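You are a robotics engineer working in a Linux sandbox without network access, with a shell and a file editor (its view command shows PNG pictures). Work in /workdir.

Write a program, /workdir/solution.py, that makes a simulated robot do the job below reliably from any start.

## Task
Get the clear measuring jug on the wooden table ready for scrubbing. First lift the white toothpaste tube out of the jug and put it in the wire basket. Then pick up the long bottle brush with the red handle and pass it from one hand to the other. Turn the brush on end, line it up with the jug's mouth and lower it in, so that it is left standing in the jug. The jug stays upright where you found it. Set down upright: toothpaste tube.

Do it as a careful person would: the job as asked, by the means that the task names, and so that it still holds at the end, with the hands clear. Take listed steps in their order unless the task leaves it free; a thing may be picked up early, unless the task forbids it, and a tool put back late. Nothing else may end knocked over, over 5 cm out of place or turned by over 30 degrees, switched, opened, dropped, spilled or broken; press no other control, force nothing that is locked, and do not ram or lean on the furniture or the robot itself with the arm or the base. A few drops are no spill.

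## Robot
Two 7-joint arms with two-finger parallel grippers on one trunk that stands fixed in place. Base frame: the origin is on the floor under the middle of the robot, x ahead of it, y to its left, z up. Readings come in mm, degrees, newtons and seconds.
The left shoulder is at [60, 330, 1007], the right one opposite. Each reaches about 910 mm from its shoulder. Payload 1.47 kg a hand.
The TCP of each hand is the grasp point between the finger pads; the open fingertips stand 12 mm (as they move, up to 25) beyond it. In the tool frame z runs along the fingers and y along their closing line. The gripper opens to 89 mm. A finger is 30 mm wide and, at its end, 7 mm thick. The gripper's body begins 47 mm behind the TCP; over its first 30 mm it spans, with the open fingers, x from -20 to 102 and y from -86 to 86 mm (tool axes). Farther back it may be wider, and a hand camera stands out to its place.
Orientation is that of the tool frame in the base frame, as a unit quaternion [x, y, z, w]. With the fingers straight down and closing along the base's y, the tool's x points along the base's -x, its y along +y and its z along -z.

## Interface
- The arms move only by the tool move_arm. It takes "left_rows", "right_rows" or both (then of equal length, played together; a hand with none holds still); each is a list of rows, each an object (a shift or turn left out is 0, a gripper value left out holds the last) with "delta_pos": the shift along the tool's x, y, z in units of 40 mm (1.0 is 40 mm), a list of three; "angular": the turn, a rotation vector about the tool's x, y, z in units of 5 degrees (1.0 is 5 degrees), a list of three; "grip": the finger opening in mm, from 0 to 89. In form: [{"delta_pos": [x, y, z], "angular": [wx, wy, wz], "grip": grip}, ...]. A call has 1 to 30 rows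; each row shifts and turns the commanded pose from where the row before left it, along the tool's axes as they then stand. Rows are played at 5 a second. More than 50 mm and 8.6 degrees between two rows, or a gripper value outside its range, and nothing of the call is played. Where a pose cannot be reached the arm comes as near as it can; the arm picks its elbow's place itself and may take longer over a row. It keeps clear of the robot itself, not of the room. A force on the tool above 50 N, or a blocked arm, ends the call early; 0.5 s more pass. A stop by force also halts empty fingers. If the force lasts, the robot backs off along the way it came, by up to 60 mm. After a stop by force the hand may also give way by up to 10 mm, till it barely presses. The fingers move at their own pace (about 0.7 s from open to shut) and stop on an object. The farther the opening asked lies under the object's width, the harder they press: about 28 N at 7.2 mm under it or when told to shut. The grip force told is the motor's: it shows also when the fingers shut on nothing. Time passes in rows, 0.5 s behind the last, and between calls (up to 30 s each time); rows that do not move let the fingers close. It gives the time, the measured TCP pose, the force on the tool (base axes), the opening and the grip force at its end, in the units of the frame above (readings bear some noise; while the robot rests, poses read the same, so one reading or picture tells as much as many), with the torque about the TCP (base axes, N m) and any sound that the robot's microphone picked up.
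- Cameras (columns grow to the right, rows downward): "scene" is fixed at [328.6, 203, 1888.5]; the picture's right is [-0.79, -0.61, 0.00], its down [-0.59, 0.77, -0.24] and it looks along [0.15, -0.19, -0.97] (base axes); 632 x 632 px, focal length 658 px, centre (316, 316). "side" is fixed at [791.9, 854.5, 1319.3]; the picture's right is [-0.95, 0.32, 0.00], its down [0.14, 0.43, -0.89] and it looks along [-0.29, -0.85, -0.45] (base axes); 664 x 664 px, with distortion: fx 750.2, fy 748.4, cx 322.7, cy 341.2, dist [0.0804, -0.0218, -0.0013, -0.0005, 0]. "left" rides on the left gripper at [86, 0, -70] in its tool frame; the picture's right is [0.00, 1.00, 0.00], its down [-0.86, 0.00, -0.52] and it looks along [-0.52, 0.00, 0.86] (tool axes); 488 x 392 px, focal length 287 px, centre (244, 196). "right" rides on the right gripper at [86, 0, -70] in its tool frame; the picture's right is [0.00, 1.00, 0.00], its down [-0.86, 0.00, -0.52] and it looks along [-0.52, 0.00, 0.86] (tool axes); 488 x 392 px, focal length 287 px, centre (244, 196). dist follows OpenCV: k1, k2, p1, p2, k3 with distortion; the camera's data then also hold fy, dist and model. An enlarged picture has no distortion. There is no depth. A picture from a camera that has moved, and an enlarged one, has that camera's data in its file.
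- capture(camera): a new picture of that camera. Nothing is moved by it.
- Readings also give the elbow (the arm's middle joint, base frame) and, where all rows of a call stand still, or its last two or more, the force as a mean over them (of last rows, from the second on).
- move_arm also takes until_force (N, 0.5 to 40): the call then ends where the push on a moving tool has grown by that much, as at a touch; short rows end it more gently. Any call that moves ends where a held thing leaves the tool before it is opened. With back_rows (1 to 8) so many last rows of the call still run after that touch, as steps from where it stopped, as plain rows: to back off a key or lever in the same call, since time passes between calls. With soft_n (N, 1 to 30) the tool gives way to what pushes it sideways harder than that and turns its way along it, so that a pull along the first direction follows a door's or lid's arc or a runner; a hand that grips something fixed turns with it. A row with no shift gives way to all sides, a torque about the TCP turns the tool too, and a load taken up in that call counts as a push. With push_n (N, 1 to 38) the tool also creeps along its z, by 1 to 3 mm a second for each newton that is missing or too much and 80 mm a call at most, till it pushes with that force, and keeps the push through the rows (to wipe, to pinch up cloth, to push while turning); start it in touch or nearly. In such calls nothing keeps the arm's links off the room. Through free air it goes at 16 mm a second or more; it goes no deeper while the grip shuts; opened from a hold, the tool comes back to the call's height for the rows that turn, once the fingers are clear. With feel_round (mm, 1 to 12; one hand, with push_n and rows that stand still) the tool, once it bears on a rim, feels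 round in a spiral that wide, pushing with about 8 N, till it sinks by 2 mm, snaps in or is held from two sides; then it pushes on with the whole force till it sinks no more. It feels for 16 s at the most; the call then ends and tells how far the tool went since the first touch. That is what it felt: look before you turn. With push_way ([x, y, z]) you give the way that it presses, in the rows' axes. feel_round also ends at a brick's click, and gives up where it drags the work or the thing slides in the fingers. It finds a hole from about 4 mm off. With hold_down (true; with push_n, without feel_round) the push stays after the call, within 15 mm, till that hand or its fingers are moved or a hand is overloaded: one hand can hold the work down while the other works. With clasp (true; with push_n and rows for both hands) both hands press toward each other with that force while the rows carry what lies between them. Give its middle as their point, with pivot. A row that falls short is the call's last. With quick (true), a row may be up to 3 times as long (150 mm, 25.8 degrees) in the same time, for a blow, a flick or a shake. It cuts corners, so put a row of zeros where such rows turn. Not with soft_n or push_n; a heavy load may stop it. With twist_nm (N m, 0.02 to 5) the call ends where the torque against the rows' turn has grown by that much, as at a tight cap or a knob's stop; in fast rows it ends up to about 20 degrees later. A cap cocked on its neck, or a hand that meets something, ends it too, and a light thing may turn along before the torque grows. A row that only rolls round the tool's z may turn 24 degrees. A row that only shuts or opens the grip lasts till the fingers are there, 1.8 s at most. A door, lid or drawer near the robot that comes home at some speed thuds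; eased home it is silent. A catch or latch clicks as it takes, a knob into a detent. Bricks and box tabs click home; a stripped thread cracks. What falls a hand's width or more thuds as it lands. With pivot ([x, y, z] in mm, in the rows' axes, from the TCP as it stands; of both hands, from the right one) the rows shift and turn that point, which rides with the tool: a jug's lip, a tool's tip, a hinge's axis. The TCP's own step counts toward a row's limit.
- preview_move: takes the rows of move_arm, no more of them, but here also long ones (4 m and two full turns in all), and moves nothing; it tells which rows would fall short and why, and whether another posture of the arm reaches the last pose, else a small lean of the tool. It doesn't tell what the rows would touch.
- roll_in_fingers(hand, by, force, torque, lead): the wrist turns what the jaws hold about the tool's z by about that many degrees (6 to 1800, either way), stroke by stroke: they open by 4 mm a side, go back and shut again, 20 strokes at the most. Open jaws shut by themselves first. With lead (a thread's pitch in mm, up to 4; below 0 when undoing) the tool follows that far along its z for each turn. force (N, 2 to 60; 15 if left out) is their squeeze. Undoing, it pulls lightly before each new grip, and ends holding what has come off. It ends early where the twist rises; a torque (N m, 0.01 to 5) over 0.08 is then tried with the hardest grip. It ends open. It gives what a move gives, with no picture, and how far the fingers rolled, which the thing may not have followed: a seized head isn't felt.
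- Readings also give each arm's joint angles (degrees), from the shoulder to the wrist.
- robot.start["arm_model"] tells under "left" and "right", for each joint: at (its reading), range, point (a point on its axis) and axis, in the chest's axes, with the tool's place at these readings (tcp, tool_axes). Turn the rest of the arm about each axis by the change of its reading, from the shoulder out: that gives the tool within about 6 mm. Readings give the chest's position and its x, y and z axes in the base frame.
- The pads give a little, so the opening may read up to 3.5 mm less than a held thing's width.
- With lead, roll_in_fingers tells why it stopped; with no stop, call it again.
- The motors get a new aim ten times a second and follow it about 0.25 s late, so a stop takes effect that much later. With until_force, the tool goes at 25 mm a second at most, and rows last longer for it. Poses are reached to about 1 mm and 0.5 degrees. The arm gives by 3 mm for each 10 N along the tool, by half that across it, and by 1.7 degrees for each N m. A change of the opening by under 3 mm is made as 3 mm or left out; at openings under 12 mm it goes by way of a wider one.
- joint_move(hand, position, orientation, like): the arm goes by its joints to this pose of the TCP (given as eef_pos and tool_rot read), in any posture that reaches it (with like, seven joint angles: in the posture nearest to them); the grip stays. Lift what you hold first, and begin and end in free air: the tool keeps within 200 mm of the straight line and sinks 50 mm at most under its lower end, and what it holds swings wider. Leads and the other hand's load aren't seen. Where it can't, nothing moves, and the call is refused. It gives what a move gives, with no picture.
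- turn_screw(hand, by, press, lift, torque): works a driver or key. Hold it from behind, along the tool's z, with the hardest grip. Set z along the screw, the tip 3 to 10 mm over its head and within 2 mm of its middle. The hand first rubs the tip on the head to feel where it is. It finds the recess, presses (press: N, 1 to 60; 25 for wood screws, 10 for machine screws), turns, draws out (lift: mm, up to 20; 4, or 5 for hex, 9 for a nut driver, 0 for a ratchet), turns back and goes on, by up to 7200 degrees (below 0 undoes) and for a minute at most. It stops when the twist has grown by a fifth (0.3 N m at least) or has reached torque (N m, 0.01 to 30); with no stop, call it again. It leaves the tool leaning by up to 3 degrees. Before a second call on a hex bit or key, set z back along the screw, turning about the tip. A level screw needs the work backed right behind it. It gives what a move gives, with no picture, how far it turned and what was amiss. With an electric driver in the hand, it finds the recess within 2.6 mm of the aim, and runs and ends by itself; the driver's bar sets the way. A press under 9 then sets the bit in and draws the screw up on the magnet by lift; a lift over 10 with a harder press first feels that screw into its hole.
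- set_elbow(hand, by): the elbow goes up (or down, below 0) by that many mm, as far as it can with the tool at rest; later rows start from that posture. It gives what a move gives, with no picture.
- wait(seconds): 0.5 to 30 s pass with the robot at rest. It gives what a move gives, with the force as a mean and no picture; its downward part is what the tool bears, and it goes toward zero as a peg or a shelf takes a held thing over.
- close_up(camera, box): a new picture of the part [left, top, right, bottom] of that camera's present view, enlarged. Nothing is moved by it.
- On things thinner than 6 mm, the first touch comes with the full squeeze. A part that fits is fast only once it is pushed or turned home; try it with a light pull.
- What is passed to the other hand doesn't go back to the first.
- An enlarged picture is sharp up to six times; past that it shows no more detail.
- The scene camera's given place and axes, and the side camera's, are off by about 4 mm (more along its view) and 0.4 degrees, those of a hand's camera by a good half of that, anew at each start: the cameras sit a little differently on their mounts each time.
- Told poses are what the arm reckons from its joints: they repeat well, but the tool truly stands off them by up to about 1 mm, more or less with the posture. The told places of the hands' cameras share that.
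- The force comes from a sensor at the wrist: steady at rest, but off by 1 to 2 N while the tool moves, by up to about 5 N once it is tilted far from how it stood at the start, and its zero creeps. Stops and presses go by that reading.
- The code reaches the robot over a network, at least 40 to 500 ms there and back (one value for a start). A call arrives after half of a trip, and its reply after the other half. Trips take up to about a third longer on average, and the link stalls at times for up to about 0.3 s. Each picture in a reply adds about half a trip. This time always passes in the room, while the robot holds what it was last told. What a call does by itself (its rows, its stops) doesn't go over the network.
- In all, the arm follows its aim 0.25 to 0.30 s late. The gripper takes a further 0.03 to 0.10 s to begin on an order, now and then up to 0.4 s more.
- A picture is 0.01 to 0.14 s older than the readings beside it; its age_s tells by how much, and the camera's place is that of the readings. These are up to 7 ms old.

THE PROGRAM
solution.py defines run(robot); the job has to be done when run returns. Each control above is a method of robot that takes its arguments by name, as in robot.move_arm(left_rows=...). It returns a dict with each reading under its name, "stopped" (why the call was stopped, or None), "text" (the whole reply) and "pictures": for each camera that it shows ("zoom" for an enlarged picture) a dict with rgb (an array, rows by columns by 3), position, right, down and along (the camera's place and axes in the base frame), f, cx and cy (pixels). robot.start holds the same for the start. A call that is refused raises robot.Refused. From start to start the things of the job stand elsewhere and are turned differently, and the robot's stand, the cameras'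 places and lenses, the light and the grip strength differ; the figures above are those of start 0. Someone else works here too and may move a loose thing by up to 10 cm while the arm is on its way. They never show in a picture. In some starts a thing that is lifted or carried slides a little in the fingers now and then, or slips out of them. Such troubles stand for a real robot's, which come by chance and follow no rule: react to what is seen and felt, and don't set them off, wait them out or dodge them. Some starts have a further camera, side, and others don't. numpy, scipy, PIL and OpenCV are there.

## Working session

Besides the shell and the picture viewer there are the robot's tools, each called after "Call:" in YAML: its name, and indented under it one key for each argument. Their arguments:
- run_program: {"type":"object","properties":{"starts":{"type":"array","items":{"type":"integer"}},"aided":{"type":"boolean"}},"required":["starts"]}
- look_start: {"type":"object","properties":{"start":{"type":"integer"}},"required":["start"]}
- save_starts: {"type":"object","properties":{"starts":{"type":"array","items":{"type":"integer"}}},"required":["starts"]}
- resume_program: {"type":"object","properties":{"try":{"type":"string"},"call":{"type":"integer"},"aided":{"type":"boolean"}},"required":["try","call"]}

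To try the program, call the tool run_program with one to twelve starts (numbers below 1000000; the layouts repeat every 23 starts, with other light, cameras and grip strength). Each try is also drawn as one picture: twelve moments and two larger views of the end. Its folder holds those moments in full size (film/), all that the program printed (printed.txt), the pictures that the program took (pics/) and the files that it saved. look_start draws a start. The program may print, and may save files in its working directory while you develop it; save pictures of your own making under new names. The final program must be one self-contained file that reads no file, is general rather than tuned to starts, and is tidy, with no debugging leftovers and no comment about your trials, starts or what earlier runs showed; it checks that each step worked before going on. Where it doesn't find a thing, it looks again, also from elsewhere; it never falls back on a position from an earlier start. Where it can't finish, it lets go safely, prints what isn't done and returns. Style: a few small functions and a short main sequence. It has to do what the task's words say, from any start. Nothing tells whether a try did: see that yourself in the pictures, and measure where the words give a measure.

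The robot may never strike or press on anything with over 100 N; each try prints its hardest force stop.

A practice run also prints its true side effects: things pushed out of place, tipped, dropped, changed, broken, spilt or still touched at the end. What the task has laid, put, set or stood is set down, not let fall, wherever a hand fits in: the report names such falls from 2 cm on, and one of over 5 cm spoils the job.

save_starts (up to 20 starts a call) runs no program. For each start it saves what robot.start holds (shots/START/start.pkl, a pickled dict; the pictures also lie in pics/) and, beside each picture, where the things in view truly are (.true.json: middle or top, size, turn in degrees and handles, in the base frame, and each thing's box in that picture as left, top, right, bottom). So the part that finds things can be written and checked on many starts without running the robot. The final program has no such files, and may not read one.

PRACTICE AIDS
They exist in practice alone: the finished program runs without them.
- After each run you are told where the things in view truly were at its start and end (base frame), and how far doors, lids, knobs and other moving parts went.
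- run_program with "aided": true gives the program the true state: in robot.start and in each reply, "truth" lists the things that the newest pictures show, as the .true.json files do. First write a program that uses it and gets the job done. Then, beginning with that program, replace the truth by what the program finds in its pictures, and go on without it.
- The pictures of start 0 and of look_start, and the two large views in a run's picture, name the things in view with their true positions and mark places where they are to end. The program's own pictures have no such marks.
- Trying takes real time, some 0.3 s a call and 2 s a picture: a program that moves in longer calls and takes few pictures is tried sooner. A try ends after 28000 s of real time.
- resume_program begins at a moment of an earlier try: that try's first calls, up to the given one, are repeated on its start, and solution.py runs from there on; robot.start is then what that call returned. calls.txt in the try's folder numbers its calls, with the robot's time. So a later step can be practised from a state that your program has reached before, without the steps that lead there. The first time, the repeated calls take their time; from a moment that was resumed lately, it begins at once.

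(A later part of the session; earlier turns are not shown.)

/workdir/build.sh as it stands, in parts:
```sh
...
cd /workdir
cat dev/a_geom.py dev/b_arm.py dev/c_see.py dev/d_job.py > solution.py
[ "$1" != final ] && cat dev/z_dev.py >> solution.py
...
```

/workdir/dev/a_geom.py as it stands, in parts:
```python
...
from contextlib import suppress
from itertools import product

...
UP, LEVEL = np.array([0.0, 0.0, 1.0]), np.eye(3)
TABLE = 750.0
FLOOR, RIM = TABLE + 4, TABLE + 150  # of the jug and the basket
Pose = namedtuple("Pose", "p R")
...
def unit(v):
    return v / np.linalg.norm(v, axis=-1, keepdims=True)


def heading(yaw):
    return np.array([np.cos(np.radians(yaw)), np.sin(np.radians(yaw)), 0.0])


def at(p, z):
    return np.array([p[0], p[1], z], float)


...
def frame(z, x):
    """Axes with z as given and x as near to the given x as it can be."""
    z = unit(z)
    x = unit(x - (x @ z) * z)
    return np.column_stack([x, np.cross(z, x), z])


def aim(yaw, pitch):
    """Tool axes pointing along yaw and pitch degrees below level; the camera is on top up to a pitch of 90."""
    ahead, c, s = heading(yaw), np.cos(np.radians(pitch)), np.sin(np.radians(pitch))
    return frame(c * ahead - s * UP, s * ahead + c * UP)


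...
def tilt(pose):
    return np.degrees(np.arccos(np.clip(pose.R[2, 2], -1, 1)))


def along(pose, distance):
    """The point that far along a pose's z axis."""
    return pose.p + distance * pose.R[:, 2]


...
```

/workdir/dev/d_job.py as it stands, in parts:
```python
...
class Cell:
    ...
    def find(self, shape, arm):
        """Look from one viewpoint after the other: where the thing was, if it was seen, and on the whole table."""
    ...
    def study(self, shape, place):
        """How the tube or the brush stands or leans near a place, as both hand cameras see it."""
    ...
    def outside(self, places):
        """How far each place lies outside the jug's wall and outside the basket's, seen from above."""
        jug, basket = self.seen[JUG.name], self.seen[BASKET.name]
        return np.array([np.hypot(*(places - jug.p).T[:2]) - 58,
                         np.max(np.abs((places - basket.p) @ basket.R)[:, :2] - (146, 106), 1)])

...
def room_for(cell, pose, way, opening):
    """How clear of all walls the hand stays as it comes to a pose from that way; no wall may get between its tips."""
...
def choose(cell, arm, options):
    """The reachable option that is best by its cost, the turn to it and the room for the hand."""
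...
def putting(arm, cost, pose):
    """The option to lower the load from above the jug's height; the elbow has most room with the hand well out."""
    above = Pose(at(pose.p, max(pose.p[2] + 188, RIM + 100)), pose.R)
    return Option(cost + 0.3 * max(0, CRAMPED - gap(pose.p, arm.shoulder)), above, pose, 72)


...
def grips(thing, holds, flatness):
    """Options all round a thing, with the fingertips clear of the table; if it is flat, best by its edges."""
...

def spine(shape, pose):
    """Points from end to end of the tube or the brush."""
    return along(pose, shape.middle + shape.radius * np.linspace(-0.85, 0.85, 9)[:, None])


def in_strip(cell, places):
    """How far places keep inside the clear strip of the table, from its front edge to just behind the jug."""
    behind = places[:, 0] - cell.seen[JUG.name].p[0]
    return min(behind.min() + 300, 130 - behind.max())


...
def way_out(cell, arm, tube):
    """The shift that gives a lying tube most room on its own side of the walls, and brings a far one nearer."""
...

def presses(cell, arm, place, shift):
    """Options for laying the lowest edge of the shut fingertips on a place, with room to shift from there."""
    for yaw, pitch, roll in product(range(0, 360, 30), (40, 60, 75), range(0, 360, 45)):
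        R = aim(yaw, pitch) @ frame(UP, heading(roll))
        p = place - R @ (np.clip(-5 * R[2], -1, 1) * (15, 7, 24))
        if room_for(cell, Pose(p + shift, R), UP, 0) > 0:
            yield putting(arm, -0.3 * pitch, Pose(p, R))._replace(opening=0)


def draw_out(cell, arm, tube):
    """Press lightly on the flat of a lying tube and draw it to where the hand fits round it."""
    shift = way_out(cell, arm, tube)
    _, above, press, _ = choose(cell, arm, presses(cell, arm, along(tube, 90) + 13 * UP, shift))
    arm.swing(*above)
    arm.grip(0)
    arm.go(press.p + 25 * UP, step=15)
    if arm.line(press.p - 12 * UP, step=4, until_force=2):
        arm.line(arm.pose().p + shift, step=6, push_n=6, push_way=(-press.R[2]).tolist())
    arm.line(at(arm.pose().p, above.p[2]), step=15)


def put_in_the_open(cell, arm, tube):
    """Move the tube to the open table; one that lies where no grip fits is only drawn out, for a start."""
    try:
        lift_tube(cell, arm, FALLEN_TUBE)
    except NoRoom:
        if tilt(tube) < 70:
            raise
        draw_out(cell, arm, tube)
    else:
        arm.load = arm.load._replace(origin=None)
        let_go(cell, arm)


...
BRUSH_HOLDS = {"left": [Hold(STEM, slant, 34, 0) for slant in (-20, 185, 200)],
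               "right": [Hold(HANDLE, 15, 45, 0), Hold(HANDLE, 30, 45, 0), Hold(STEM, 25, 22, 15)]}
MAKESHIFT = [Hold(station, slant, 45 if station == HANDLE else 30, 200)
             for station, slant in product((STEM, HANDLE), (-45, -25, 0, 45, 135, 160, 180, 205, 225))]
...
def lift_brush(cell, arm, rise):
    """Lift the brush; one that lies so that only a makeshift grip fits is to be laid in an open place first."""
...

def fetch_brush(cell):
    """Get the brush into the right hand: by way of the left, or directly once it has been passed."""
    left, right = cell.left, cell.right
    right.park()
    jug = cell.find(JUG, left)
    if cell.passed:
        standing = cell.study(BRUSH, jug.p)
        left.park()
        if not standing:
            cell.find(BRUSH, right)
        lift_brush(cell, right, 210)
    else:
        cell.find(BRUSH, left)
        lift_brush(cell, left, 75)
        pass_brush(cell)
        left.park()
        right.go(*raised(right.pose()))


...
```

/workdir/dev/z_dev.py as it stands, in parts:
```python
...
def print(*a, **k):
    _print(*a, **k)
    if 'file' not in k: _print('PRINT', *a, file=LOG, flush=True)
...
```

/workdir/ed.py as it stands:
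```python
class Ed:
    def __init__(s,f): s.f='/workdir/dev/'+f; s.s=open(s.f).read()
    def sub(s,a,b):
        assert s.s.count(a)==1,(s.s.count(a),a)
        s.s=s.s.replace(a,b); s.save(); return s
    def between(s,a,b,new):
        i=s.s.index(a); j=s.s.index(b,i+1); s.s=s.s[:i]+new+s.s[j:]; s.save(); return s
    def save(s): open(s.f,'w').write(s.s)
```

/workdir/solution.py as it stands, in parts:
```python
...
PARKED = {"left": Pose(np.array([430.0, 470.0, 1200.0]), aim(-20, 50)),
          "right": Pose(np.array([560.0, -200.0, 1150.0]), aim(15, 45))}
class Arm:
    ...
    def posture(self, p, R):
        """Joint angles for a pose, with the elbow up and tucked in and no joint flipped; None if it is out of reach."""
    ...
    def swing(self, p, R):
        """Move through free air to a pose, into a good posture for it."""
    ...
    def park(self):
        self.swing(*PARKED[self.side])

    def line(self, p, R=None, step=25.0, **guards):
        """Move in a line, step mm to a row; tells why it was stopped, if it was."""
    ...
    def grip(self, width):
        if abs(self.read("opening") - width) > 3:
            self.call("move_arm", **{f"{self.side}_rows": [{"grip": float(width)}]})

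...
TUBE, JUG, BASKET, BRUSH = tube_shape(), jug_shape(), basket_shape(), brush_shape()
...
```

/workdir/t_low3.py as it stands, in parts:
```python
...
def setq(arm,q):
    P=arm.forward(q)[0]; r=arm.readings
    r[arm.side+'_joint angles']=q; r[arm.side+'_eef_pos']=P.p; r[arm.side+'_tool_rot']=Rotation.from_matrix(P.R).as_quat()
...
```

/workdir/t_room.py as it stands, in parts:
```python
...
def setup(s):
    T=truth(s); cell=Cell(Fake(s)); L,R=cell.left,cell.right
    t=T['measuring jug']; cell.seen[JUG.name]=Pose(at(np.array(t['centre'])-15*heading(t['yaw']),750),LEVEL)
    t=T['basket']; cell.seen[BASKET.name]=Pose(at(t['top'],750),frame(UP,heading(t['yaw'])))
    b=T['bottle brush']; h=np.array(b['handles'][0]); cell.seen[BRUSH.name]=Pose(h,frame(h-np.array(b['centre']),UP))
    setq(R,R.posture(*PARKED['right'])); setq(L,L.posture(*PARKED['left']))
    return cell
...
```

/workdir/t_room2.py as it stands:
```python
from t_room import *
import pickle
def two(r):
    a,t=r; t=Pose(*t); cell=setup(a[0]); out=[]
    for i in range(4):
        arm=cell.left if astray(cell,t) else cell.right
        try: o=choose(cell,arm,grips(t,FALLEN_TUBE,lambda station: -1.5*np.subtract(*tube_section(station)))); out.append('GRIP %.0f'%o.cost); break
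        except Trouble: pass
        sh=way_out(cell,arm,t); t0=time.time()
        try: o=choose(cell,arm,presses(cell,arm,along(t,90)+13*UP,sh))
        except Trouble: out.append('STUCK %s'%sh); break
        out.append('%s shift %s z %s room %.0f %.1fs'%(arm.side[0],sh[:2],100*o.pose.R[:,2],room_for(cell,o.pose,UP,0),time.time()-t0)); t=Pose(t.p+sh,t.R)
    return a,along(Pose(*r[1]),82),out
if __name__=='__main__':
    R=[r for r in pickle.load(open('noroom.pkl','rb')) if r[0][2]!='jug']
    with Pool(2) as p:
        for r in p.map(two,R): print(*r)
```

Call:
run_program:
  starts: [271,272,273,274,275,276,277,278,279,280,281,282]

```text
start 271: the program ran to its end; ended at 144 s after 92 calls; force stops 0; side effects: none; picture: runs/054_start271/film.png
truly, at the start (base frame, mm): toothpaste tube middle [730.0, 123.0, 836.0], turned -90.0 degrees; basket top [577.0, -270.0, 755.0], turned 116.0 degrees; bottle brush middle [590.0, 357.0, 782.0], turned 81.0 degrees; measuring jug middle [730.0, 108.0, 822.0], turned -90.0 degrees
truly, at the end (base frame, mm): toothpaste tube middle [605.0, -260.0, 837.0], turned -81.0 degrees; basket top [577.0, -270.0, 755.0], turned 116.0 degrees; bottle brush middle [718.0, 132.0, 915.0], turned -38.0 degrees; measuring jug middle [730.0, 108.0, 822.0], turned -90.0 degrees; wire basket middle [577.0, -270.0, 825.0], turned 116.0 degrees; yellow bottle lid middle [994.0, 318.0, 907.0], turned to -0.0 degrees (shut 0.0, open 150.0)
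truly, parts that move: navy bottle lid turns from 0 (shut) to 150 (open) degrees: -0 at the start, -0 to -0 on the way, -0 at the end; navy bottle lid turns from 0 (shut) to 150 (open) degrees: -0 at the start, -0 to -0 on the way, -0 at the end; cream bottle lid turns from 0 (shut) to 150 (open) degrees: -0 at the start, -0 to -0 on the way, -0 at the end; yellow bottle lid turns from 0 (shut) to 150 (open) degrees: -0 at the start, -0 to -0 on the way, -0 at the end; navy bottle lid turns from 0 (shut) to 150 (open) degrees: -0 at the start, -0 to -0 on the way, -0 at the end
Done.

start 272: the program ran to its end; ended at 144 s after 93 calls; force stops 0; side effects: none; picture: runs/054_start272/film.png
truly, at the start (base frame, mm): toothpaste tube middle [730.0, 132.0, 836.0], turned -90.0 degrees; basket top [558.0, -243.0, 755.0], turned -135.0 degrees; bottle brush middle [507.0, 210.0, 782.0], turned 78.0 degrees; measuring jug middle [730.0, 117.0, 822.0], turned -90.0 degrees; wire basket middle [558.0, -243.0, 825.0], turned -135.0 degrees
truly, at the end (base frame, mm): toothpaste tube middle [568.0, -252.0, 837.0], turned -81.0 degrees; basket top [558.0, -243.0, 755.0], turned -135.0 degrees; bottle brush middle [721.0, 139.0, 915.0], turned -36.0 degrees; measuring jug middle [730.0, 117.0, 822.0], turned -90.0 degrees; wire basket middle [558.0, -243.0, 825.0], turned -135.0 degrees; yellow bottle lid middle [994.0, 327.0, 907.0], turned to -0.0 degrees (shut 0.0, open 150.0)
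truly, parts that move: navy bottle lid turns from 0 (shut) to 150 (open) degrees: -0 at the start, -0 to -0 on the way, -0 at the end; navy bottle lid turns from 0 (shut) to 150 (open) degrees: -0 at the start, -0 to -0 on the way, -0 at the end; cream bottle lid turns from 0 (shut) to 150 (open) degrees: -0 at the start, -0 to -0 on the way, -0 at the end; yellow bottle lid turns from 0 (shut) to 150 (open) degrees: -0 at the start, -0 to -0 on the way, -0 at the end; navy bottle lid turns from 0 (shut) to 150 (open) degrees: -0 at the start, -0 to -0 on the way, -0 at the end
Done.

start 273: the program ran to its end; ended at 695 s after 427 calls; force stops 0; side effects: none; picture: runs/054_start273/film.png
truly, at the start (base frame, mm): toothpaste tube middle [780.0, 26.0, 836.0], turned -90.0 degrees; basket top [582.0, -309.0, 755.0], turned 15.0 degrees; bottle brush middle [612.0, 358.0, 782.0], turned 82.0 degrees; measuring jug middle [780.0, 11.0, 822.0], turned -90.0 degrees
truly, at the end (base frame, mm): toothpaste tube middle [584.0, -313.0, 837.0], turned -89.0 degrees; basket top [582.0, -309.0, 755.0], turned 15.0 degrees; bottle brush middle [771.0, 249.0, 772.0], turned 82.0 degrees; measuring jug middle [780.0, 11.0, 822.0], turned -90.0 degrees; wire basket middle [582.0, -309.0, 825.0], turned 15.0 degrees
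truly, parts that move: navy bottle lid turns from 0 (shut) to 150 (open) degrees: -0 at the start, -0 to -0 on the way, -0 at the end; navy bottle lid turns from 0 (shut) to 150 (open) degrees: -0 at the start, -0 to -0 on the way, -0 at the end; cream bottle lid turns from 0 (shut) to 150 (open) degrees: -0 at the start, -0 to -0 on the way, -0 at the end; yellow bottle lid turns from 0 (shut) to 150 (open) degrees: -0 at the start, -0 to -0 on the way, -0 at the end
move_brush: the brush slipped out of the left hand
move_brush: the brush slipped out of the right hand
move_brush: the right hand finds no room to take or put the thing as it is
move_brush: the right hand finds no room to take or put the thing as it is
move_brush: the right hand finds no room to take or put the thing as it is
move_brush: the right hand finds no room to take or put the thing as it is
move_brush: the right hand finds no room to take or put the thing as it is
move_brush: the right hand finds no room to take or put the thing as it is
move_brush: the right hand finds no room to take or put the thing as it is
move_brush: the right hand finds no room to take or put the thing as it is
move_brush: the right hand finds no room to take or put the thing as it is
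move_brush: the right hand finds no room to take or put the thing as it is
move_brush: the right hand finds no room to take or put the thing as it is
move_brush: the right hand finds no room to take or put the thing as it is
move_brush: the right hand finds no room to take or put the thing as it is
move_brush: the right hand finds no room to take or put the thing as it is
move_brush: the right hand finds no room to take or put the thing as it is
move_brush: the right hand finds no room to take or put the thing as it is
move_brush: the right hand finds no room to take or put the thing as it is
move_brush: the right hand finds no room to take or put the thing as it is
Not done: the brush is not standing in the jug.

start 274: the program ran to its end; ended at 155 s after 98 calls; force stops 0; side effects: none; picture: runs/054_start274/film.png
truly, at the start (base frame, mm): toothpaste tube middle [780.0, 97.0, 836.0], turned -90.0 degrees; basket top [582.0, -205.0, 755.0], turned 16.0 degrees; bottle brush middle [577.0, 353.0, 782.0], turned -135.0 degrees; measuring jug middle [780.0, 82.0, 822.0], turned -90.0 degrees
truly, at the end (base frame, mm): toothpaste tube middle [591.0, -204.0, 837.0], turned -77.0 degrees; basket top [582.0, -205.0, 755.0], turned 16.0 degrees; bottle brush middle [774.0, 108.0, 915.0], turned -41.0 degrees; measuring jug middle [780.0, 82.0, 822.0], turned -90.0 degrees; wire basket middle [582.0, -205.0, 825.0], turned 16.0 degrees; yellow bottle lid middle [1044.0, 293.0, 907.0], turned to -0.0 degrees (shut 0.0, open 150.0)
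truly, parts that move: cream bottle lid turns from 0 (shut) to 150 (open) degrees: -0 at the start, -0 to -0 on the way, -0 at the end; yellow bottle lid turns from 0 (shut) to 150 (open) degrees: -0 at the start, -0 to -0 on the way, -0 at the end; navy bottle lid turns from 0 (shut) to 150 (open) degrees: -0 at the start, -0 to -0 on the way, -0 at the end; navy bottle lid turns from 0 (shut) to 150 (open) degrees: -0 at the start, -0 to -0 on the way, -0 at the end; navy bottle lid turns from 0 (shut) to 150 (open) degrees: -0 at the start, -0 to -0 on the way, -0 at the end
Done.

start 275: the program ran to its end; ended at 168 s after 108 calls; force stops 0; side effects: none; picture: runs/054_start275/film.png
truly, at the start (base frame, mm): toothpaste tube middle [780.0, 43.0, 836.0], turned -90.0 degrees; basket top [590.0, -290.0, 755.0], turned -58.0 degrees; bottle brush middle [694.0, 224.0, 782.0], turned -24.0 degrees; measuring jug middle [780.0, 28.0, 822.0], turned -90.0 degrees; wire basket middle [590.0, -290.0, 825.0], turned -58.0 degrees
truly, at the end (base frame, mm): toothpaste tube middle [614.0, -273.0, 837.0], turned -86.0 degrees; basket top [590.0, -290.0, 755.0], turned -58.0 degrees; bottle brush middle [776.0, 50.0, 915.0], turned -48.0 degrees; measuring jug middle [780.0, 28.0, 822.0], turned -90.0 degrees; wire basket middle [590.0, -290.0, 825.0], turned -58.0 degrees; yellow bottle lid middle [1044.0, 239.0, 907.0], turned to -0.0 degrees (shut 0.0, open 150.0)
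truly, parts that move: navy bottle lid turns from 0 (shut) to 150 (open) degrees: -0 at the start, -0 to -0 on the way, -0 at the end; cream bottle lid turns from 0 (shut) to 150 (open) degrees: -0 at the start, -0 to -0 on the way, -0 at the end; yellow bottle lid turns from 0 (shut) to 150 (open) degrees: -0 at the start, -0 to -0 on the way, -0 at the end; navy bottle lid turns from 0 (shut) to 150 (open) degrees: -0 at the start, -0 to -0 on the way, -0 at the end; navy bottle lid turns from 0 (shut) to 150 (open) degrees: -0 at the start, -0 to -0 on the way, -0 at the end
Done.

start 276: the program ran to its end; ended at 240 s after 163 calls; force stops 0; side effects: none; picture: runs/054_start276/film.png
truly, at the start (base frame, mm): toothpaste tube middle [730.0, 131.0, 836.0], turned -90.0 degrees; basket top [506.0, -288.0, 755.0], turned 84.0 degrees; bottle brush middle [576.0, 270.0, 782.0], turned 105.0 degrees; measuring jug middle [730.0, 116.0, 822.0], turned -90.0 degrees; wire basket middle [506.0, -288.0, 825.0], turned 84.0 degrees
truly, at the end (base frame, mm): toothpaste tube middle [552.0, -293.0, 837.0], turned -173.0 degrees; basket top [507.0, -288.0, 755.0], turned 84.0 degrees; bottle brush middle [720.0, 137.0, 915.0], turned -37.0 degrees; measuring jug middle [730.0, 116.0, 822.0], turned -90.0 degrees; wire basket middle [507.0, -288.0, 825.0], turned 84.0 degrees; yellow bottle lid middle [994.0, 326.0, 907.0], turned to -0.0 degrees (shut 0.0, open 150.0)
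truly, parts that move: navy bottle lid turns from 0 (shut) to 150 (open) degrees: -0 at the start, -0 to -0 on the way, -0 at the end; navy bottle lid turns from 0 (shut) to 150 (open) degrees: -0 at the start, -0 to -0 on the way, -0 at the end; cream bottle lid turns from 0 (shut) to 150 (open) degrees: -0 at the start, -0 to -0 on the way, -0 at the end; yellow bottle lid turns from 0 (shut) to 150 (open) degrees: -0 at the start, -0 to -0 on the way, -0 at the end; navy bottle lid turns from 0 (shut) to 150 (open) degrees: -0 at the start, -0 to -0 on the way, -0 at the end
move_tube: the toothpaste tube slipped out of the right hand
move_tube: stopped in row 10 (right hand): the force on the tool changed by as much as was asked; the commanded pose now lies on the row's line, as far along as the tool got
Done.

start 277: the program ran to its end; ended at 645 s after 324 calls; force stops 0; side effects: none; picture: runs/054_start277/film.png
truly, at the start (base frame, mm): toothpaste tube middle [680.0, -5.0, 836.0], turned -90.0 degrees; basket top [566.0, -420.0, 755.0], turned 103.0 degrees; bottle brush middle [609.0, 288.0, 782.0], turned -175.0 degrees; measuring jug middle [680.0, -20.0, 822.0], turned -90.0 degrees
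truly, at the end (base frame, mm): toothpaste tube middle [612.0, -407.0, 837.0], turned 81.0 degrees; basket top [581.0, -411.0, 755.0], turned 98.0 degrees; bottle brush middle [672.0, 3.0, 915.0], turned -45.0 degrees; measuring jug middle [680.0, -20.0, 822.0], turned -90.0 degrees; yellow bottle lid middle [944.0, 190.0, 907.0], turned to -0.0 degrees (shut 0.0, open 150.0); wire basket middle [581.0, -411.0, 825.0], turned 98.0 degrees
truly, parts that move: navy bottle lid turns from 0 (shut) to 150 (open) degrees: -0 at the start, -0 to -0 on the way, -0 at the end; navy bottle lid turns from 0 (shut) to 150 (open) degrees: -0 at the start, -0 to -0 on the way, -0 at the end; cream bottle lid turns from 0 (shut) to 150 (open) degrees: -0 at the start, -0 to -0 on the way, -0 at the end; yellow bottle lid turns from 0 (shut) to 150 (open) degrees: -0 at the start, -0 to -0 on the way, -0 at the end; navy bottle lid turns from 0 (shut) to 150 (open) degrees: -0 at the start, -0 to -0 on the way, -0 at the end
move_tube: the toothpaste tube slipped out of the right hand
move_tube: stopped (right hand): the held thing left the tool; the commanded pose is now the measured one
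move_tube: stopped in row 10 (right hand): the force on the tool changed by as much as was asked; the commanded pose now lies on the row's line, as far along as the tool got
move_tube: stopped in row 11 (right hand): the force on the tool changed by as much as was asked; the commanded pose now lies on the row's line, as far along as the tool got
move_tube: stopped in row 11 (right hand): the force on the tool changed by as much as was asked; the commanded pose now lies on the row's line, as far along as the tool got
move_tube: the toothpaste tube slipped out of the right hand
Done.

start 278: the program ran to its end; ended at 221 s after 133 calls; force stops 0; side effects: none; picture: runs/054_start278/film.png
truly, at the start (base frame, mm): toothpaste tube middle [730.0, 119.0, 836.0], turned -90.0 degrees; basket top [536.0, -222.0, 755.0], turned -171.0 degrees; bottle brush middle [514.0, 156.0, 782.0], turned 82.0 degrees; measuring jug middle [730.0, 104.0, 822.0], turned -90.0 degrees; wire basket middle [536.0, -222.0, 825.0], turned -171.0 degrees
truly, at the end (base frame, mm): toothpaste tube middle [561.0, -219.0, 837.0], turned -79.0 degrees; basket top [536.0, -222.0, 755.0], turned -171.0 degrees; bottle brush middle [731.0, 122.0, 915.0], turned -40.0 degrees; measuring jug middle [730.0, 104.0, 822.0], turned -90.0 degrees; wire basket middle [536.0, -222.0, 825.0], turned -171.0 degrees; yellow bottle lid middle [994.0, 314.0, 907.0], turned to -0.0 degrees (shut 0.0, open 150.0)
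truly, parts that move: cream bottle lid turns from 0 (shut) to 150 (open) degrees: -0 at the start, -0 to -0 on the way, -0 at the end; yellow bottle lid turns from 0 (shut) to 150 (open) degrees: -0 at the start, -0 to -0 on the way, -0 at the end; navy bottle lid turns from 0 (shut) to 150 (open) degrees: -0 at the start, -0 to -0 on the way, -0 at the end; navy bottle lid turns from 0 (shut) to 150 (open) degrees: -0 at the start, -0 to -0 on the way, -0 at the end; navy bottle lid turns from 0 (shut) to 150 (open) degrees: -0 at the start, -0 to -0 on the way, -0 at the end
move_tube: the toothpaste tube slipped out of the right hand
Done.

start 279: the program ran to its end; ended at 152 s after 103 calls; force stops 0; side effects: none; picture: runs/054_start279/film.png
truly, at the start (base frame, mm): toothpaste tube middle [730.0, 133.0, 836.0], turned -90.0 degrees; basket top [573.0, -214.0, 755.0], turned -84.0 degrees; bottle brush middle [658.0, 334.0, 782.0], turned -27.0 degrees; measuring jug middle [730.0, 118.0, 822.0], turned -90.0 degrees; wire basket middle [573.0, -214.0, 825.0], turned -84.0 degrees
truly, at the end (base frame, mm): toothpaste tube middle [617.0, -207.0, 837.0], turned -79.0 degrees; basket top [573.0, -214.0, 755.0], turned -84.0 degrees; bottle brush middle [724.0, 137.0, 915.0], turned -37.0 degrees; measuring jug middle [730.0, 118.0, 822.0], turned -90.0 degrees; wire basket middle [573.0, -214.0, 825.0], turned -84.0 degrees; yellow bottle lid middle [994.0, 328.0, 907.0], turned to -0.0 degrees (shut 0.0, open 150.0)
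truly, parts that move: navy bottle lid turns from 0 (shut) to 150 (open) degrees: -0 at the start, -0 to -0 on the way, -0 at the end; navy bottle lid turns from 0 (shut) to 150 (open) degrees: -0 at the start, -0 to -0 on the way, -0 at the end; cream bottle lid turns from 0 (shut) to 150 (open) degrees: -0 at the start, -0 to -0 on the way, -0 at the end; yellow bottle lid turns from 0 (shut) to 150 (open) degrees: -0 at the start, -0 to -0 on the way, -0 at the end; navy bottle lid turns from 0 (shut) to 150 (open) degrees: -0 at the start, -0 to -0 on the way, -0 at the end
Done.

start 280: the program ran to its end; ended at 161 s after 98 calls; force stops 0; side effects: none; picture: runs/054_start280/film.png
truly, at the start (base frame, mm): toothpaste tube middle [780.0, 93.0, 836.0], turned -90.0 degrees; basket top [593.0, -296.0, 755.0], turned -160.0 degrees; bottle brush middle [557.0, 207.0, 782.0], turned 100.0 degrees; measuring jug middle [780.0, 78.0, 822.0], turned -90.0 degrees
truly, at the end (base frame, mm): toothpaste tube middle [592.0, -293.0, 837.0], turned -85.0 degrees; basket top [593.0, -296.0, 755.0], turned -160.0 degrees; bottle brush middle [774.0, 105.0, 915.0], turned -42.0 degrees; measuring jug middle [780.0, 78.0, 822.0], turned -90.0 degrees; wire basket middle [593.0, -296.0, 825.0], turned -160.0 degrees; yellow bottle lid middle [1044.0, 289.0, 907.0], turned to -0.0 degrees (shut 0.0, open 150.0)
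truly, parts that move: yellow bottle lid turns from 0 (shut) to 150 (open) degrees: -0 at the start, -0 to -0 on the way, -0 at the end; navy bottle lid turns from 0 (shut) to 150 (open) degrees: -0 at the start, -0 to -0 on the way, -0 at the end; navy bottle lid turns from 0 (shut) to 150 (open) degrees: -0 at the start, -0 to -0 on the way, -0 at the end; cream bottle lid turns from 0 (shut) to 150 (open) degrees: -0 at the start, -0 to -0 on the way, -0 at the end; navy bottle lid turns from 0 (shut) to 150 (open) degrees: -0 at the start, -0 to -0 on the way, -0 at the end
Done.

start 281: the program ran to its end; ended at 152 s after 99 calls; force stops 0; side effects: none; picture: runs/054_start281/film.png
truly, at the start (base frame, mm): toothpaste tube middle [780.0, 96.0, 836.0], turned -90.0 degrees; basket top [595.0, -286.0, 755.0], turned 64.0 degrees; bottle brush middle [608.0, 226.0, 782.0], turned 174.0 degrees; measuring jug middle [780.0, 81.0, 822.0], turned -90.0 degrees
truly, at the end (base frame, mm): toothpaste tube middle [623.0, -302.0, 837.0], turned -84.0 degrees; basket top [595.0, -286.0, 755.0], turned 64.0 degrees; bottle brush middle [772.0, 98.0, 915.0], turned -41.0 degrees; measuring jug middle [780.0, 81.0, 822.0], turned -90.0 degrees; wire basket middle [595.0, -286.0, 825.0], turned 64.0 degrees; yellow bottle lid middle [1044.0, 291.0, 907.0], turned to -0.0 degrees (shut 0.0, open 150.0)
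truly, parts that move: navy bottle lid turns from 0 (shut) to 150 (open) degrees: -0 at the start, -0 to -0 on the way, -0 at the end; navy bottle lid turns from 0 (shut) to 150 (open) degrees: -0 at the start, -0 to -0 on the way, -0 at the end; cream bottle lid turns from 0 (shut) to 150 (open) degrees: -0 at the start, -0 to -0 on the way, -0 at the end; yellow bottle lid turns from 0 (shut) to 150 (open) degrees: -0 at the start, -0 to -0 on the way, -0 at the end; navy bottle lid turns from 0 (shut) to 150 (open) degrees: -0 at the start, -0 to -0 on the way, -0 at the end
Done.

start 282: the program ran to its end; ended at 180 s after 106 calls; force stops 0; side effects: none; picture: runs/054_start282/film.png
truly, at the start (base frame, mm): toothpaste tube middle [730.0, 108.0, 836.0], turned -90.0 degrees; basket top [582.0, -380.0, 755.0], turned 9.0 degrees; bottle brush middle [513.0, 145.0, 782.0], turned 122.0 degrees; measuring jug middle [730.0, 93.0, 822.0], turned -90.0 degrees
truly, at the end (base frame, mm): toothpaste tube middle [581.0, -385.0, 837.0], turned -94.0 degrees; basket top [582.0, -380.0, 755.0], turned 9.0 degrees; bottle brush middle [723.0, 109.0, 915.0], turned -8.0 degrees; measuring jug middle [730.0, 93.0, 822.0], turned -90.0 degrees; yellow bottle lid middle [994.0, 303.0, 907.0], turned to -0.0 degrees (shut 0.0, open 150.0)
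truly, parts that move: navy bottle lid turns from 0 (shut) to 150 (open) degrees: -0 at the start, -0 to -0 on the way, -0 at the end; navy bottle lid turns from 0 (shut) to 150 (open) degrees: -0 at the start, -0 to -0 on the way, -0 at the end; cream bottle lid turns from 0 (shut) to 150 (open) degrees: -0 at the start, -0 to -0 on the way, -0 at the end; yellow bottle lid turns from 0 (shut) to 150 (open) degrees: -0 at the start, -0 to -0 on the way, -0 at the end; navy bottle lid turns from 0 (shut) to 150 (open) degrees: -0 at the start, -0 to -0 on the way, -0 at the end
move_brush: the brush was not seen where it had been
Done.
```

```bash
cd /workdir
for d in 054_start273 039_start212 042_start241; do echo "== $d"; python3 - runs/$d <<'E'
import sys,glob,json,re
d=sys.argv[1]
C=[l.split() for l in open(d+'/calls.txt')]
out=[];t0=0
for c in C[:190]:
    t=float(c[1])
    out.append('%s:%s%.1f'%(c[0],{'joint_move':'J','move_arm':'M','capture':'c','close_up':'z','wait':'W'}[c[3]],t-t0) if c[3] in('joint_move','move_arm','wait') else c[3][:2]); t0=t
print(' '.join(out[50:]))
E
done
```

```text
== 054_start273
ca cl 53:J2.8 54:M1.2 ca 56:M2.1 ca 58:M3.1 59:M1.3 60:M1.4 61:J2.3 62:M1.2 63:M2.7 64:J4.2 65:J1.8 ca cl ca cl 70:J3.4 71:M1.0 ca 73:M2.1 ca 75:M3.1 76:M1.3 77:M1.5 78:J1.6 79:M1.0 80:J2.7 ca 82:M1.5 83:M1.4 84:M1.9 85:M1.3 86:M1.6 87:J4.3 88:M1.8 89:M2.0 90:M1.6 91:J2.7 92:M1.2 93:M1.6 94:J1.1 95:J2.1 ca cl 98:J2.2 99:M1.2 100:M1.0 101:J3.1 ca ca cl 105:J3.3 106:J3.1 ca cl ca cl 111:M4.6 112:J1.9 113:M1.7 114:J1.2 115:J2.1 ca cl 118:J2.3 119:J3.1 ca ca cl cl 124:J3.1 125:J3.0 ca cl ca cl 130:M4.5 131:J1.9 132:M1.6 133:J1.2 134:J1.8 ca cl 137:J2.2 138:J3.5 ca ca cl 142:J3.2 143:J2.8 ca cl ca cl 148:M4.4 149:J1.9 150:M2.4 151:J1.2 152:J2.0 ca cl 155:J2.3 156:J3.3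 ca ca cl cl 161:J2.4 162:J2.8 ca cl ca cl 167:M4.3 168:J1.9 169:M1.6 170:J1.2 171:J2.1 ca cl 174:J2.2 175:J3.3 ca ca cl cl 180:J2.4 181:J3.0 ca cl ca cl 186:M4.2 187:J1.9 188:M1.6 189:J1.2 190:J1.9
== 039_start212
cl 52:J1.7 53:J3.0 ca ca cl cl 58:J3.2 ca cl 61:M1.4 ca cl 64:M2.8 65:M1.9 66:M2.6 ca cl 69:J3.1 70:J1.5 71:J1.1 ca ca cl ca cl 77:W1.2 78:M6.7 79:M4.0 80:W1.1 81:M1.0 82:M2.2 83:J2.4 84:J1.0 ca ca cl cl 89:J3.4 90:J1.5 91:J2.2 ca cl ca cl 96:J2.7 97:M1.2 ca 99:M2.2 ca 101:M3.1 102:M1.3 103:M1.4 104:J4.1 105:J2.3 106:M1.0 107:J2.4 ca 109:M1.5 110:M1.5 111:M1.4 112:M1.2 113:M1.2 114:J2.9 115:M1.8 116:M1.2 117:M1.0 118:J2.7 119:M1.2 120:M1.6 121:J1.2 122:J2.0 ca cl 125:J2.2 126:M1.2 127:M1.3 128:J3.3 ca ca cl 132:J2.6 133:J2.9 ca cl ca cl 138:M4.2 139:J1.9 140:M1.6 141:J1.3 142:J2.0 ca cl 145:J2.3 146:J4.0 ca ca cl 150:J2.7 151:J3.1 ca ca cl 155:M4.0 156:J2.0 157:M1.7 158:J2.0 159:J2.0 ca cl 162:J2.3 163:J3.4 ca ca cl 167:J3.4 168:J2.9 ca ca cl 172:M4.0 173:J2.0 174:M1.6 175:J2.1 176:J2.1 ca cl 179:J2.2 180:J4.1 ca ca cl 184:J2.5 185:J2.9 ca cl ca cl 190:M3.9
== 042_start241
ca cl 53:J3.6 54:M1.3 ca 56:M2.3 ca 58:M3.1 59:M1.5 60:M1.5 61:J2.7 62:M1.3 63:J2.9 ca 65:M1.7 66:M1.5 67:M2.1 68:M1.8 69:M1.7 70:J4.4 71:M2.0 72:M2.1 73:M1.7 74:J2.8 75:M1.1 76:M1.7 77:J1.4 78:J2.1 ca cl 81:J2.5 82:M1.3 83:M1.1 84:J4.3 ca ca cl 88:J2.8 89:J3.0 ca cl 92:J4.3 93:M1.3 ca cl 96:M2.5 ca 98:M3.0 99:M1.5 100:M2.9 101:J2.5 102:J2.7 103:M1.8 104:J2.3 ca cl ca cl 109:M1.1 110:J1.0 ca cl ca cl 115:W1.4 116:M6.7 117:M4.2 118:W1.2 119:M1.2 120:W1.1 121:M1.3 122:M1.5 123:J1.9 124:M1.1 ca ca cl cl
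```

View /workdir/runs/054_start273/film.png

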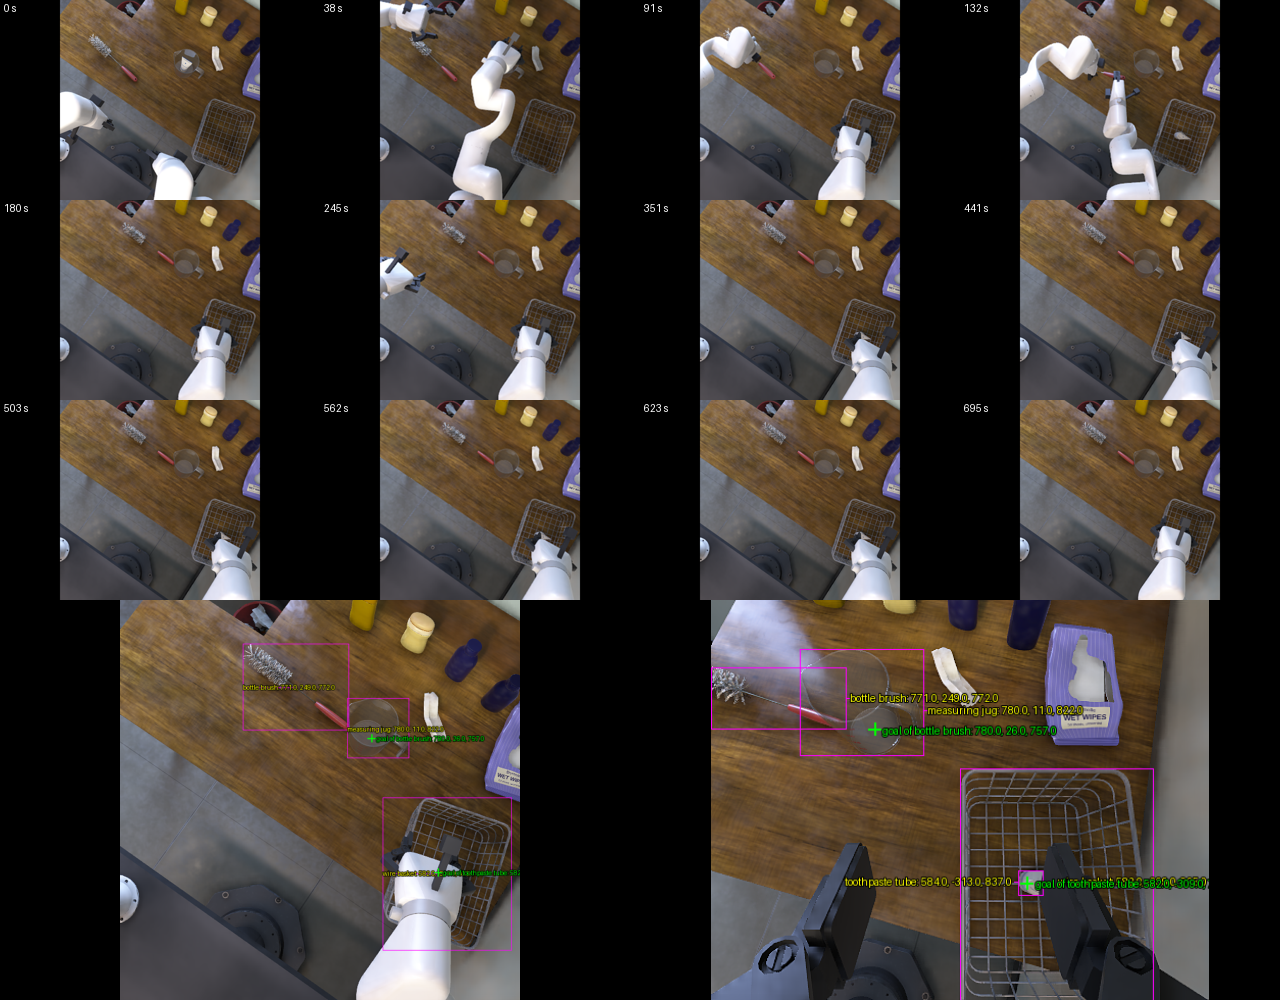

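```bash
cd /workdir && python3 - <<'E'
from ed import Ed
e=Ed('d_job.py')
e.between('def presses(','def put_in_the_open','''def draw_out(cell, arm, tube):
    """Press lightly on the flat of a lying tube and draw it to where the hand fits round it."""
    shift = way_out(cell, arm, tube)
    press = poise(cell, arm, touches(cell, arm, along(tube, 90) + 13 * UP, shift))
    if arm.line(press.p - 12 * UP, step=4, until_force=2):
        arm.line(arm.pose().p + shift, step=6, push_n=6, push_way=(-press.R[2]).tolist())
    arm.line(at(arm.pose().p, RIM + 100), step=15)


''')
e.sub('''def spine(shape, pose):''','''def touches(cell, arm, place, shift):
    """Options for bringing the lowest edge of the shut fingertips to a place, with room to shift from there."""
    for yaw, pitch, roll in product(range(0, 360, 30), (45, 60, 75), range(0, 360, 45)):
        R = aim(yaw, pitch) @ frame(UP, heading(roll))
        p = place - R @ (np.clip(-5 * R[2], -1, 1) * (15, 7, 24))
        if all(room_for(cell, Pose(p + share * shift, R), UP, 0) > 0 for share in (1, 0.5)):
            yield putting(arm, -0.3 * pitch, Pose(p, R))._replace(opening=0)


def poise(cell, arm, options):
    """Bring the shut fingers to just over the best of these poses, and give that."""
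    _, above, pose, _ = choose(cell, arm, options)
    arm.swing(*above)
    arm.grip(0)
    arm.go(pose.p + 25 * UP, step=15)
    return pose


def spine(shape, pose):''')
e.sub('''def fetch_brush(cell):
    """Get the brush into the right hand: by way of the left, or directly once it has been passed."""
    left, right = cell.left, cell.right
    right.park()
    jug = cell.find(JUG, left)
    if cell.passed:
        standing = cell.study(BRUSH, jug.p)
        left.park()
        if not standing:
            cell.find(BRUSH, right)
        lift_brush(cell, right, 210)
    else:
''','''def push_nearer(cell, brush):
    """Push a lying brush's handle toward the right arm with the back of a left finger; that hand takes no hold."""
    arm, neck, way = cell.left, at(along(brush, -40), TABLE + 6), unit(np.cross(UP, brush.R[:, 2]))
    way *= np.sign(way @ (cell.right.shoulder - neck))
    handle = spine(BRUSH, brush)[5:]
    room = lambda length: min(cell.outside(handle + length * way).min(), in_strip(cell, handle + length * way) - 40)
    shift = way * (30 + len(list(takewhile(lambda length: room(length) > min(room(0), 35), range(10, 151, 10)))) * 10)
    options = (option for option in touches(cell, arm, neck - 38 * way, shift) if abs(option.pose.R[:, 1] @ way) > 0.7)
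    arm.go(*poise(cell, arm, options), step=5, until_force=4)
    arm.line(arm.pose().p + shift, step=5, until_force=5)
    arm.line(at(arm.pose().p, RIM + 100), step=15)


def regain_brush(cell):
    """Once passed, the brush stays with the right hand, which takes it from the jug or from the table."""
    left, right = cell.left, cell.right
    brush = cell.study(BRUSH, cell.seen[JUG.name].p)
    left.park()
    brush = brush or cell.find(BRUSH, right)
    try:
        lift_brush(cell, right, 210)
    except NoRoom:
        if tilt(brush) > 70:
            right.park()
            push_nearer(cell, brush)
        raise


def fetch_brush(cell):
    """Get the brush into the right hand, by way of the left."""
    left, right = cell.left, cell.right
    right.park()
    cell.find(JUG, left)
    if cell.passed:
        regain_brush(cell)
    else:
''')
Ed('a_geom.py').sub('from itertools import product','from itertools import product, takewhile')
E
./build.sh final; sed -i 's/presses(/touches(/' t_chain.py t_room2.py
cat > t_push.py <<'E'
import sys,collections
from t_room import *
import solution as S
def one(a):
    s,k=a; rg=np.random.default_rng(s*77+k); cell=setup(s); cell.handling=BRUSH; jug=cell.seen[JUG.name].p; L,R=cell.left,cell.right
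    while True:
        h=at(jug+(-133,80,0)+rg.uniform(0,200)*heading(rg.uniform(0,50)),TABLE+12); yaw=rg.uniform(-125,-35)
        b=Pose(h,frame(UP,heading(yaw+180))@aim(180,4.5))
        if cell.outside(spine(BRUSH,b)).min()>0: break
    out=''; note=''
    for i in range(4):
        try: o=choose(cell,R,grips(b,BRUSH_HOLDS['right']+MAKESHIFT,lambda s:0)); return a,out+('m' if o.cost>=200 else 'G'),(h-jug)[:2],round(yaw),note
        except NoRoom: pass
        rec=[]; L.swing=lambda p,R:None; L.grip=lambda w:None
        def go(p,R=None,**k): L.readings['left_eef_pos']=p; rec.append((p,R))
        L.go=L.line=go
        try: push_nearer(cell,b)
        except NoRoom: return a,out+' STUCK',(h-jug)[:2],round(yaw),note
        sh=rec[2][0]-rec[1][0]; note+=' %s z%s'%(sh[:2],100*rec[1][1][:,2]); setq(L,L.posture(*PARKED['left']))
        piv=along(b,-220); neck=along(b,-40)+sh*(1-20/np.linalg.norm(sh)); ax=unit(at(neck-piv,0)); b=Pose(at(piv+220*ax,TABLE+12),frame(UP,-ax)@aim(180,4.5)); out+='p'
    return a,out+' LOOP',(h-jug)[:2],round(yaw),note
if __name__=='__main__':
    with Pool(2) as p: res=p.map(one,[(s,k) for k in range(int(sys.argv[1])) for s in range(23)])
    for r in res:
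        if r[1] not in ('G','m','pG'): print(*r)
    print(collections.Counter(r[1] for r in res))
E
time timeout 550 python3 t_push.py 3
```

```text
(0, 0) pppp LOOP [ -9. 110.] -121  [-154.   94.] z[ 13. -22. -97.] [  53. -172.] z[ 13. -22. -97.] [-154.   94.] z[ 13. -22. -97.] [  53. -172.] z[ 13. -22. -97.]
(3, 0) pm [-54. 155.] -111  [-168.   65.] z[ 13. -22. -97.]
(4, 0) pppp LOOP [-11. 143.] -49  [-30. -26.] z[ 22. -13. -97.] [-25. -17.] z[ 22. -13. -97.] [-25. -16.] z[ 13. -22. -97.] [-26. -14.] z[ 22. -13. -97.]
(6, 0) pppG [ 30. 146.] -89  [-30.  -0.] z[ 22. -13. -97.] [-30.   1.] z[ 26.   0. -97.] [-179.   18.] z[ 26.   0. -97.]
(9, 0) pppp LOOP [ 49. 103.] -61  [-44. -24.] z[ 43. -25. -87.] [-28. -10.] z[ 43. -25. -87.] [-29.  -8.] z[ 43. -25. -87.] [-29.  -7.] z[ 35. -61. -71.]
(12, 0) pppp LOOP [ 28. 154.] -123  [-151.   98.] z[ 25. -43. -87.] [  48. -174.] z[ 22. -13. -97.] [-151.   98.] z[ 25. -43. -87.] [  48. -174.] z[ 22. -13. -97.]
(16, 0) pppp LOOP [ 57. 120.] -83  [-30.  -4.] z[ 43. -25. -87.] [-30.  -2.] z[ 25. -43. -87.] [-30.  -0.] z[ 25. -43. -87.] [-30.   1.] z[ 25. -43. -87.]
(18, 0) pm [-51. 129.] -46  [-21. -21.] z[ 13. -22. -97.]
(0, 1) pm [-64. 155.] -112  [-158.   64.] z[ 13. -22. -97.]
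(6, 1) ppm [ 43. 126.] -100  [-30.   5.] z[ 50.   0. -87.] [-175.   42.] z[ 25. -43. -87.]
(12, 1) pm [ 31. 165.] -35  [-64. -90.] z[ 22. -13. -97.]
(15, 1) ppm [33. 86.] -58  [-25. -16.] z[ 22. -13. -97.] [-26. -14.] z[ 43. -25. -87.]
(20, 1) pppp LOOP [60. 88.] -87  [-30.  -2.] z[ 61. -35. -71.] [-30.   0.] z[ 61. -35. -71.] [-30.   2.] z[ 35. -61. -71.] [-30.   3.] z[ 35. -61. -71.]
(21, 1) ppG [ 13. 188.] -55  [-91. -62.] z[ 26.   0. -97.] [-158.  -22.] z[ -0. -26. -97.]
(16, 2) pm [ 52. 144.] -42  [-80. -89.] z[ 26.   0. -97.]
(19, 2) pm [-48. 149.] -36  [-29. -41.] z[ 22. -13. -97.]
Counter({'G': 25, 'pG': 18, 'm': 10, 'pppp LOOP': 6, 'pm': 6, 'ppm': 2, 'pppG': 1, 'ppG': 1})
real	2m12.500s
user	4m12.803s
sys	0m0.177s
```

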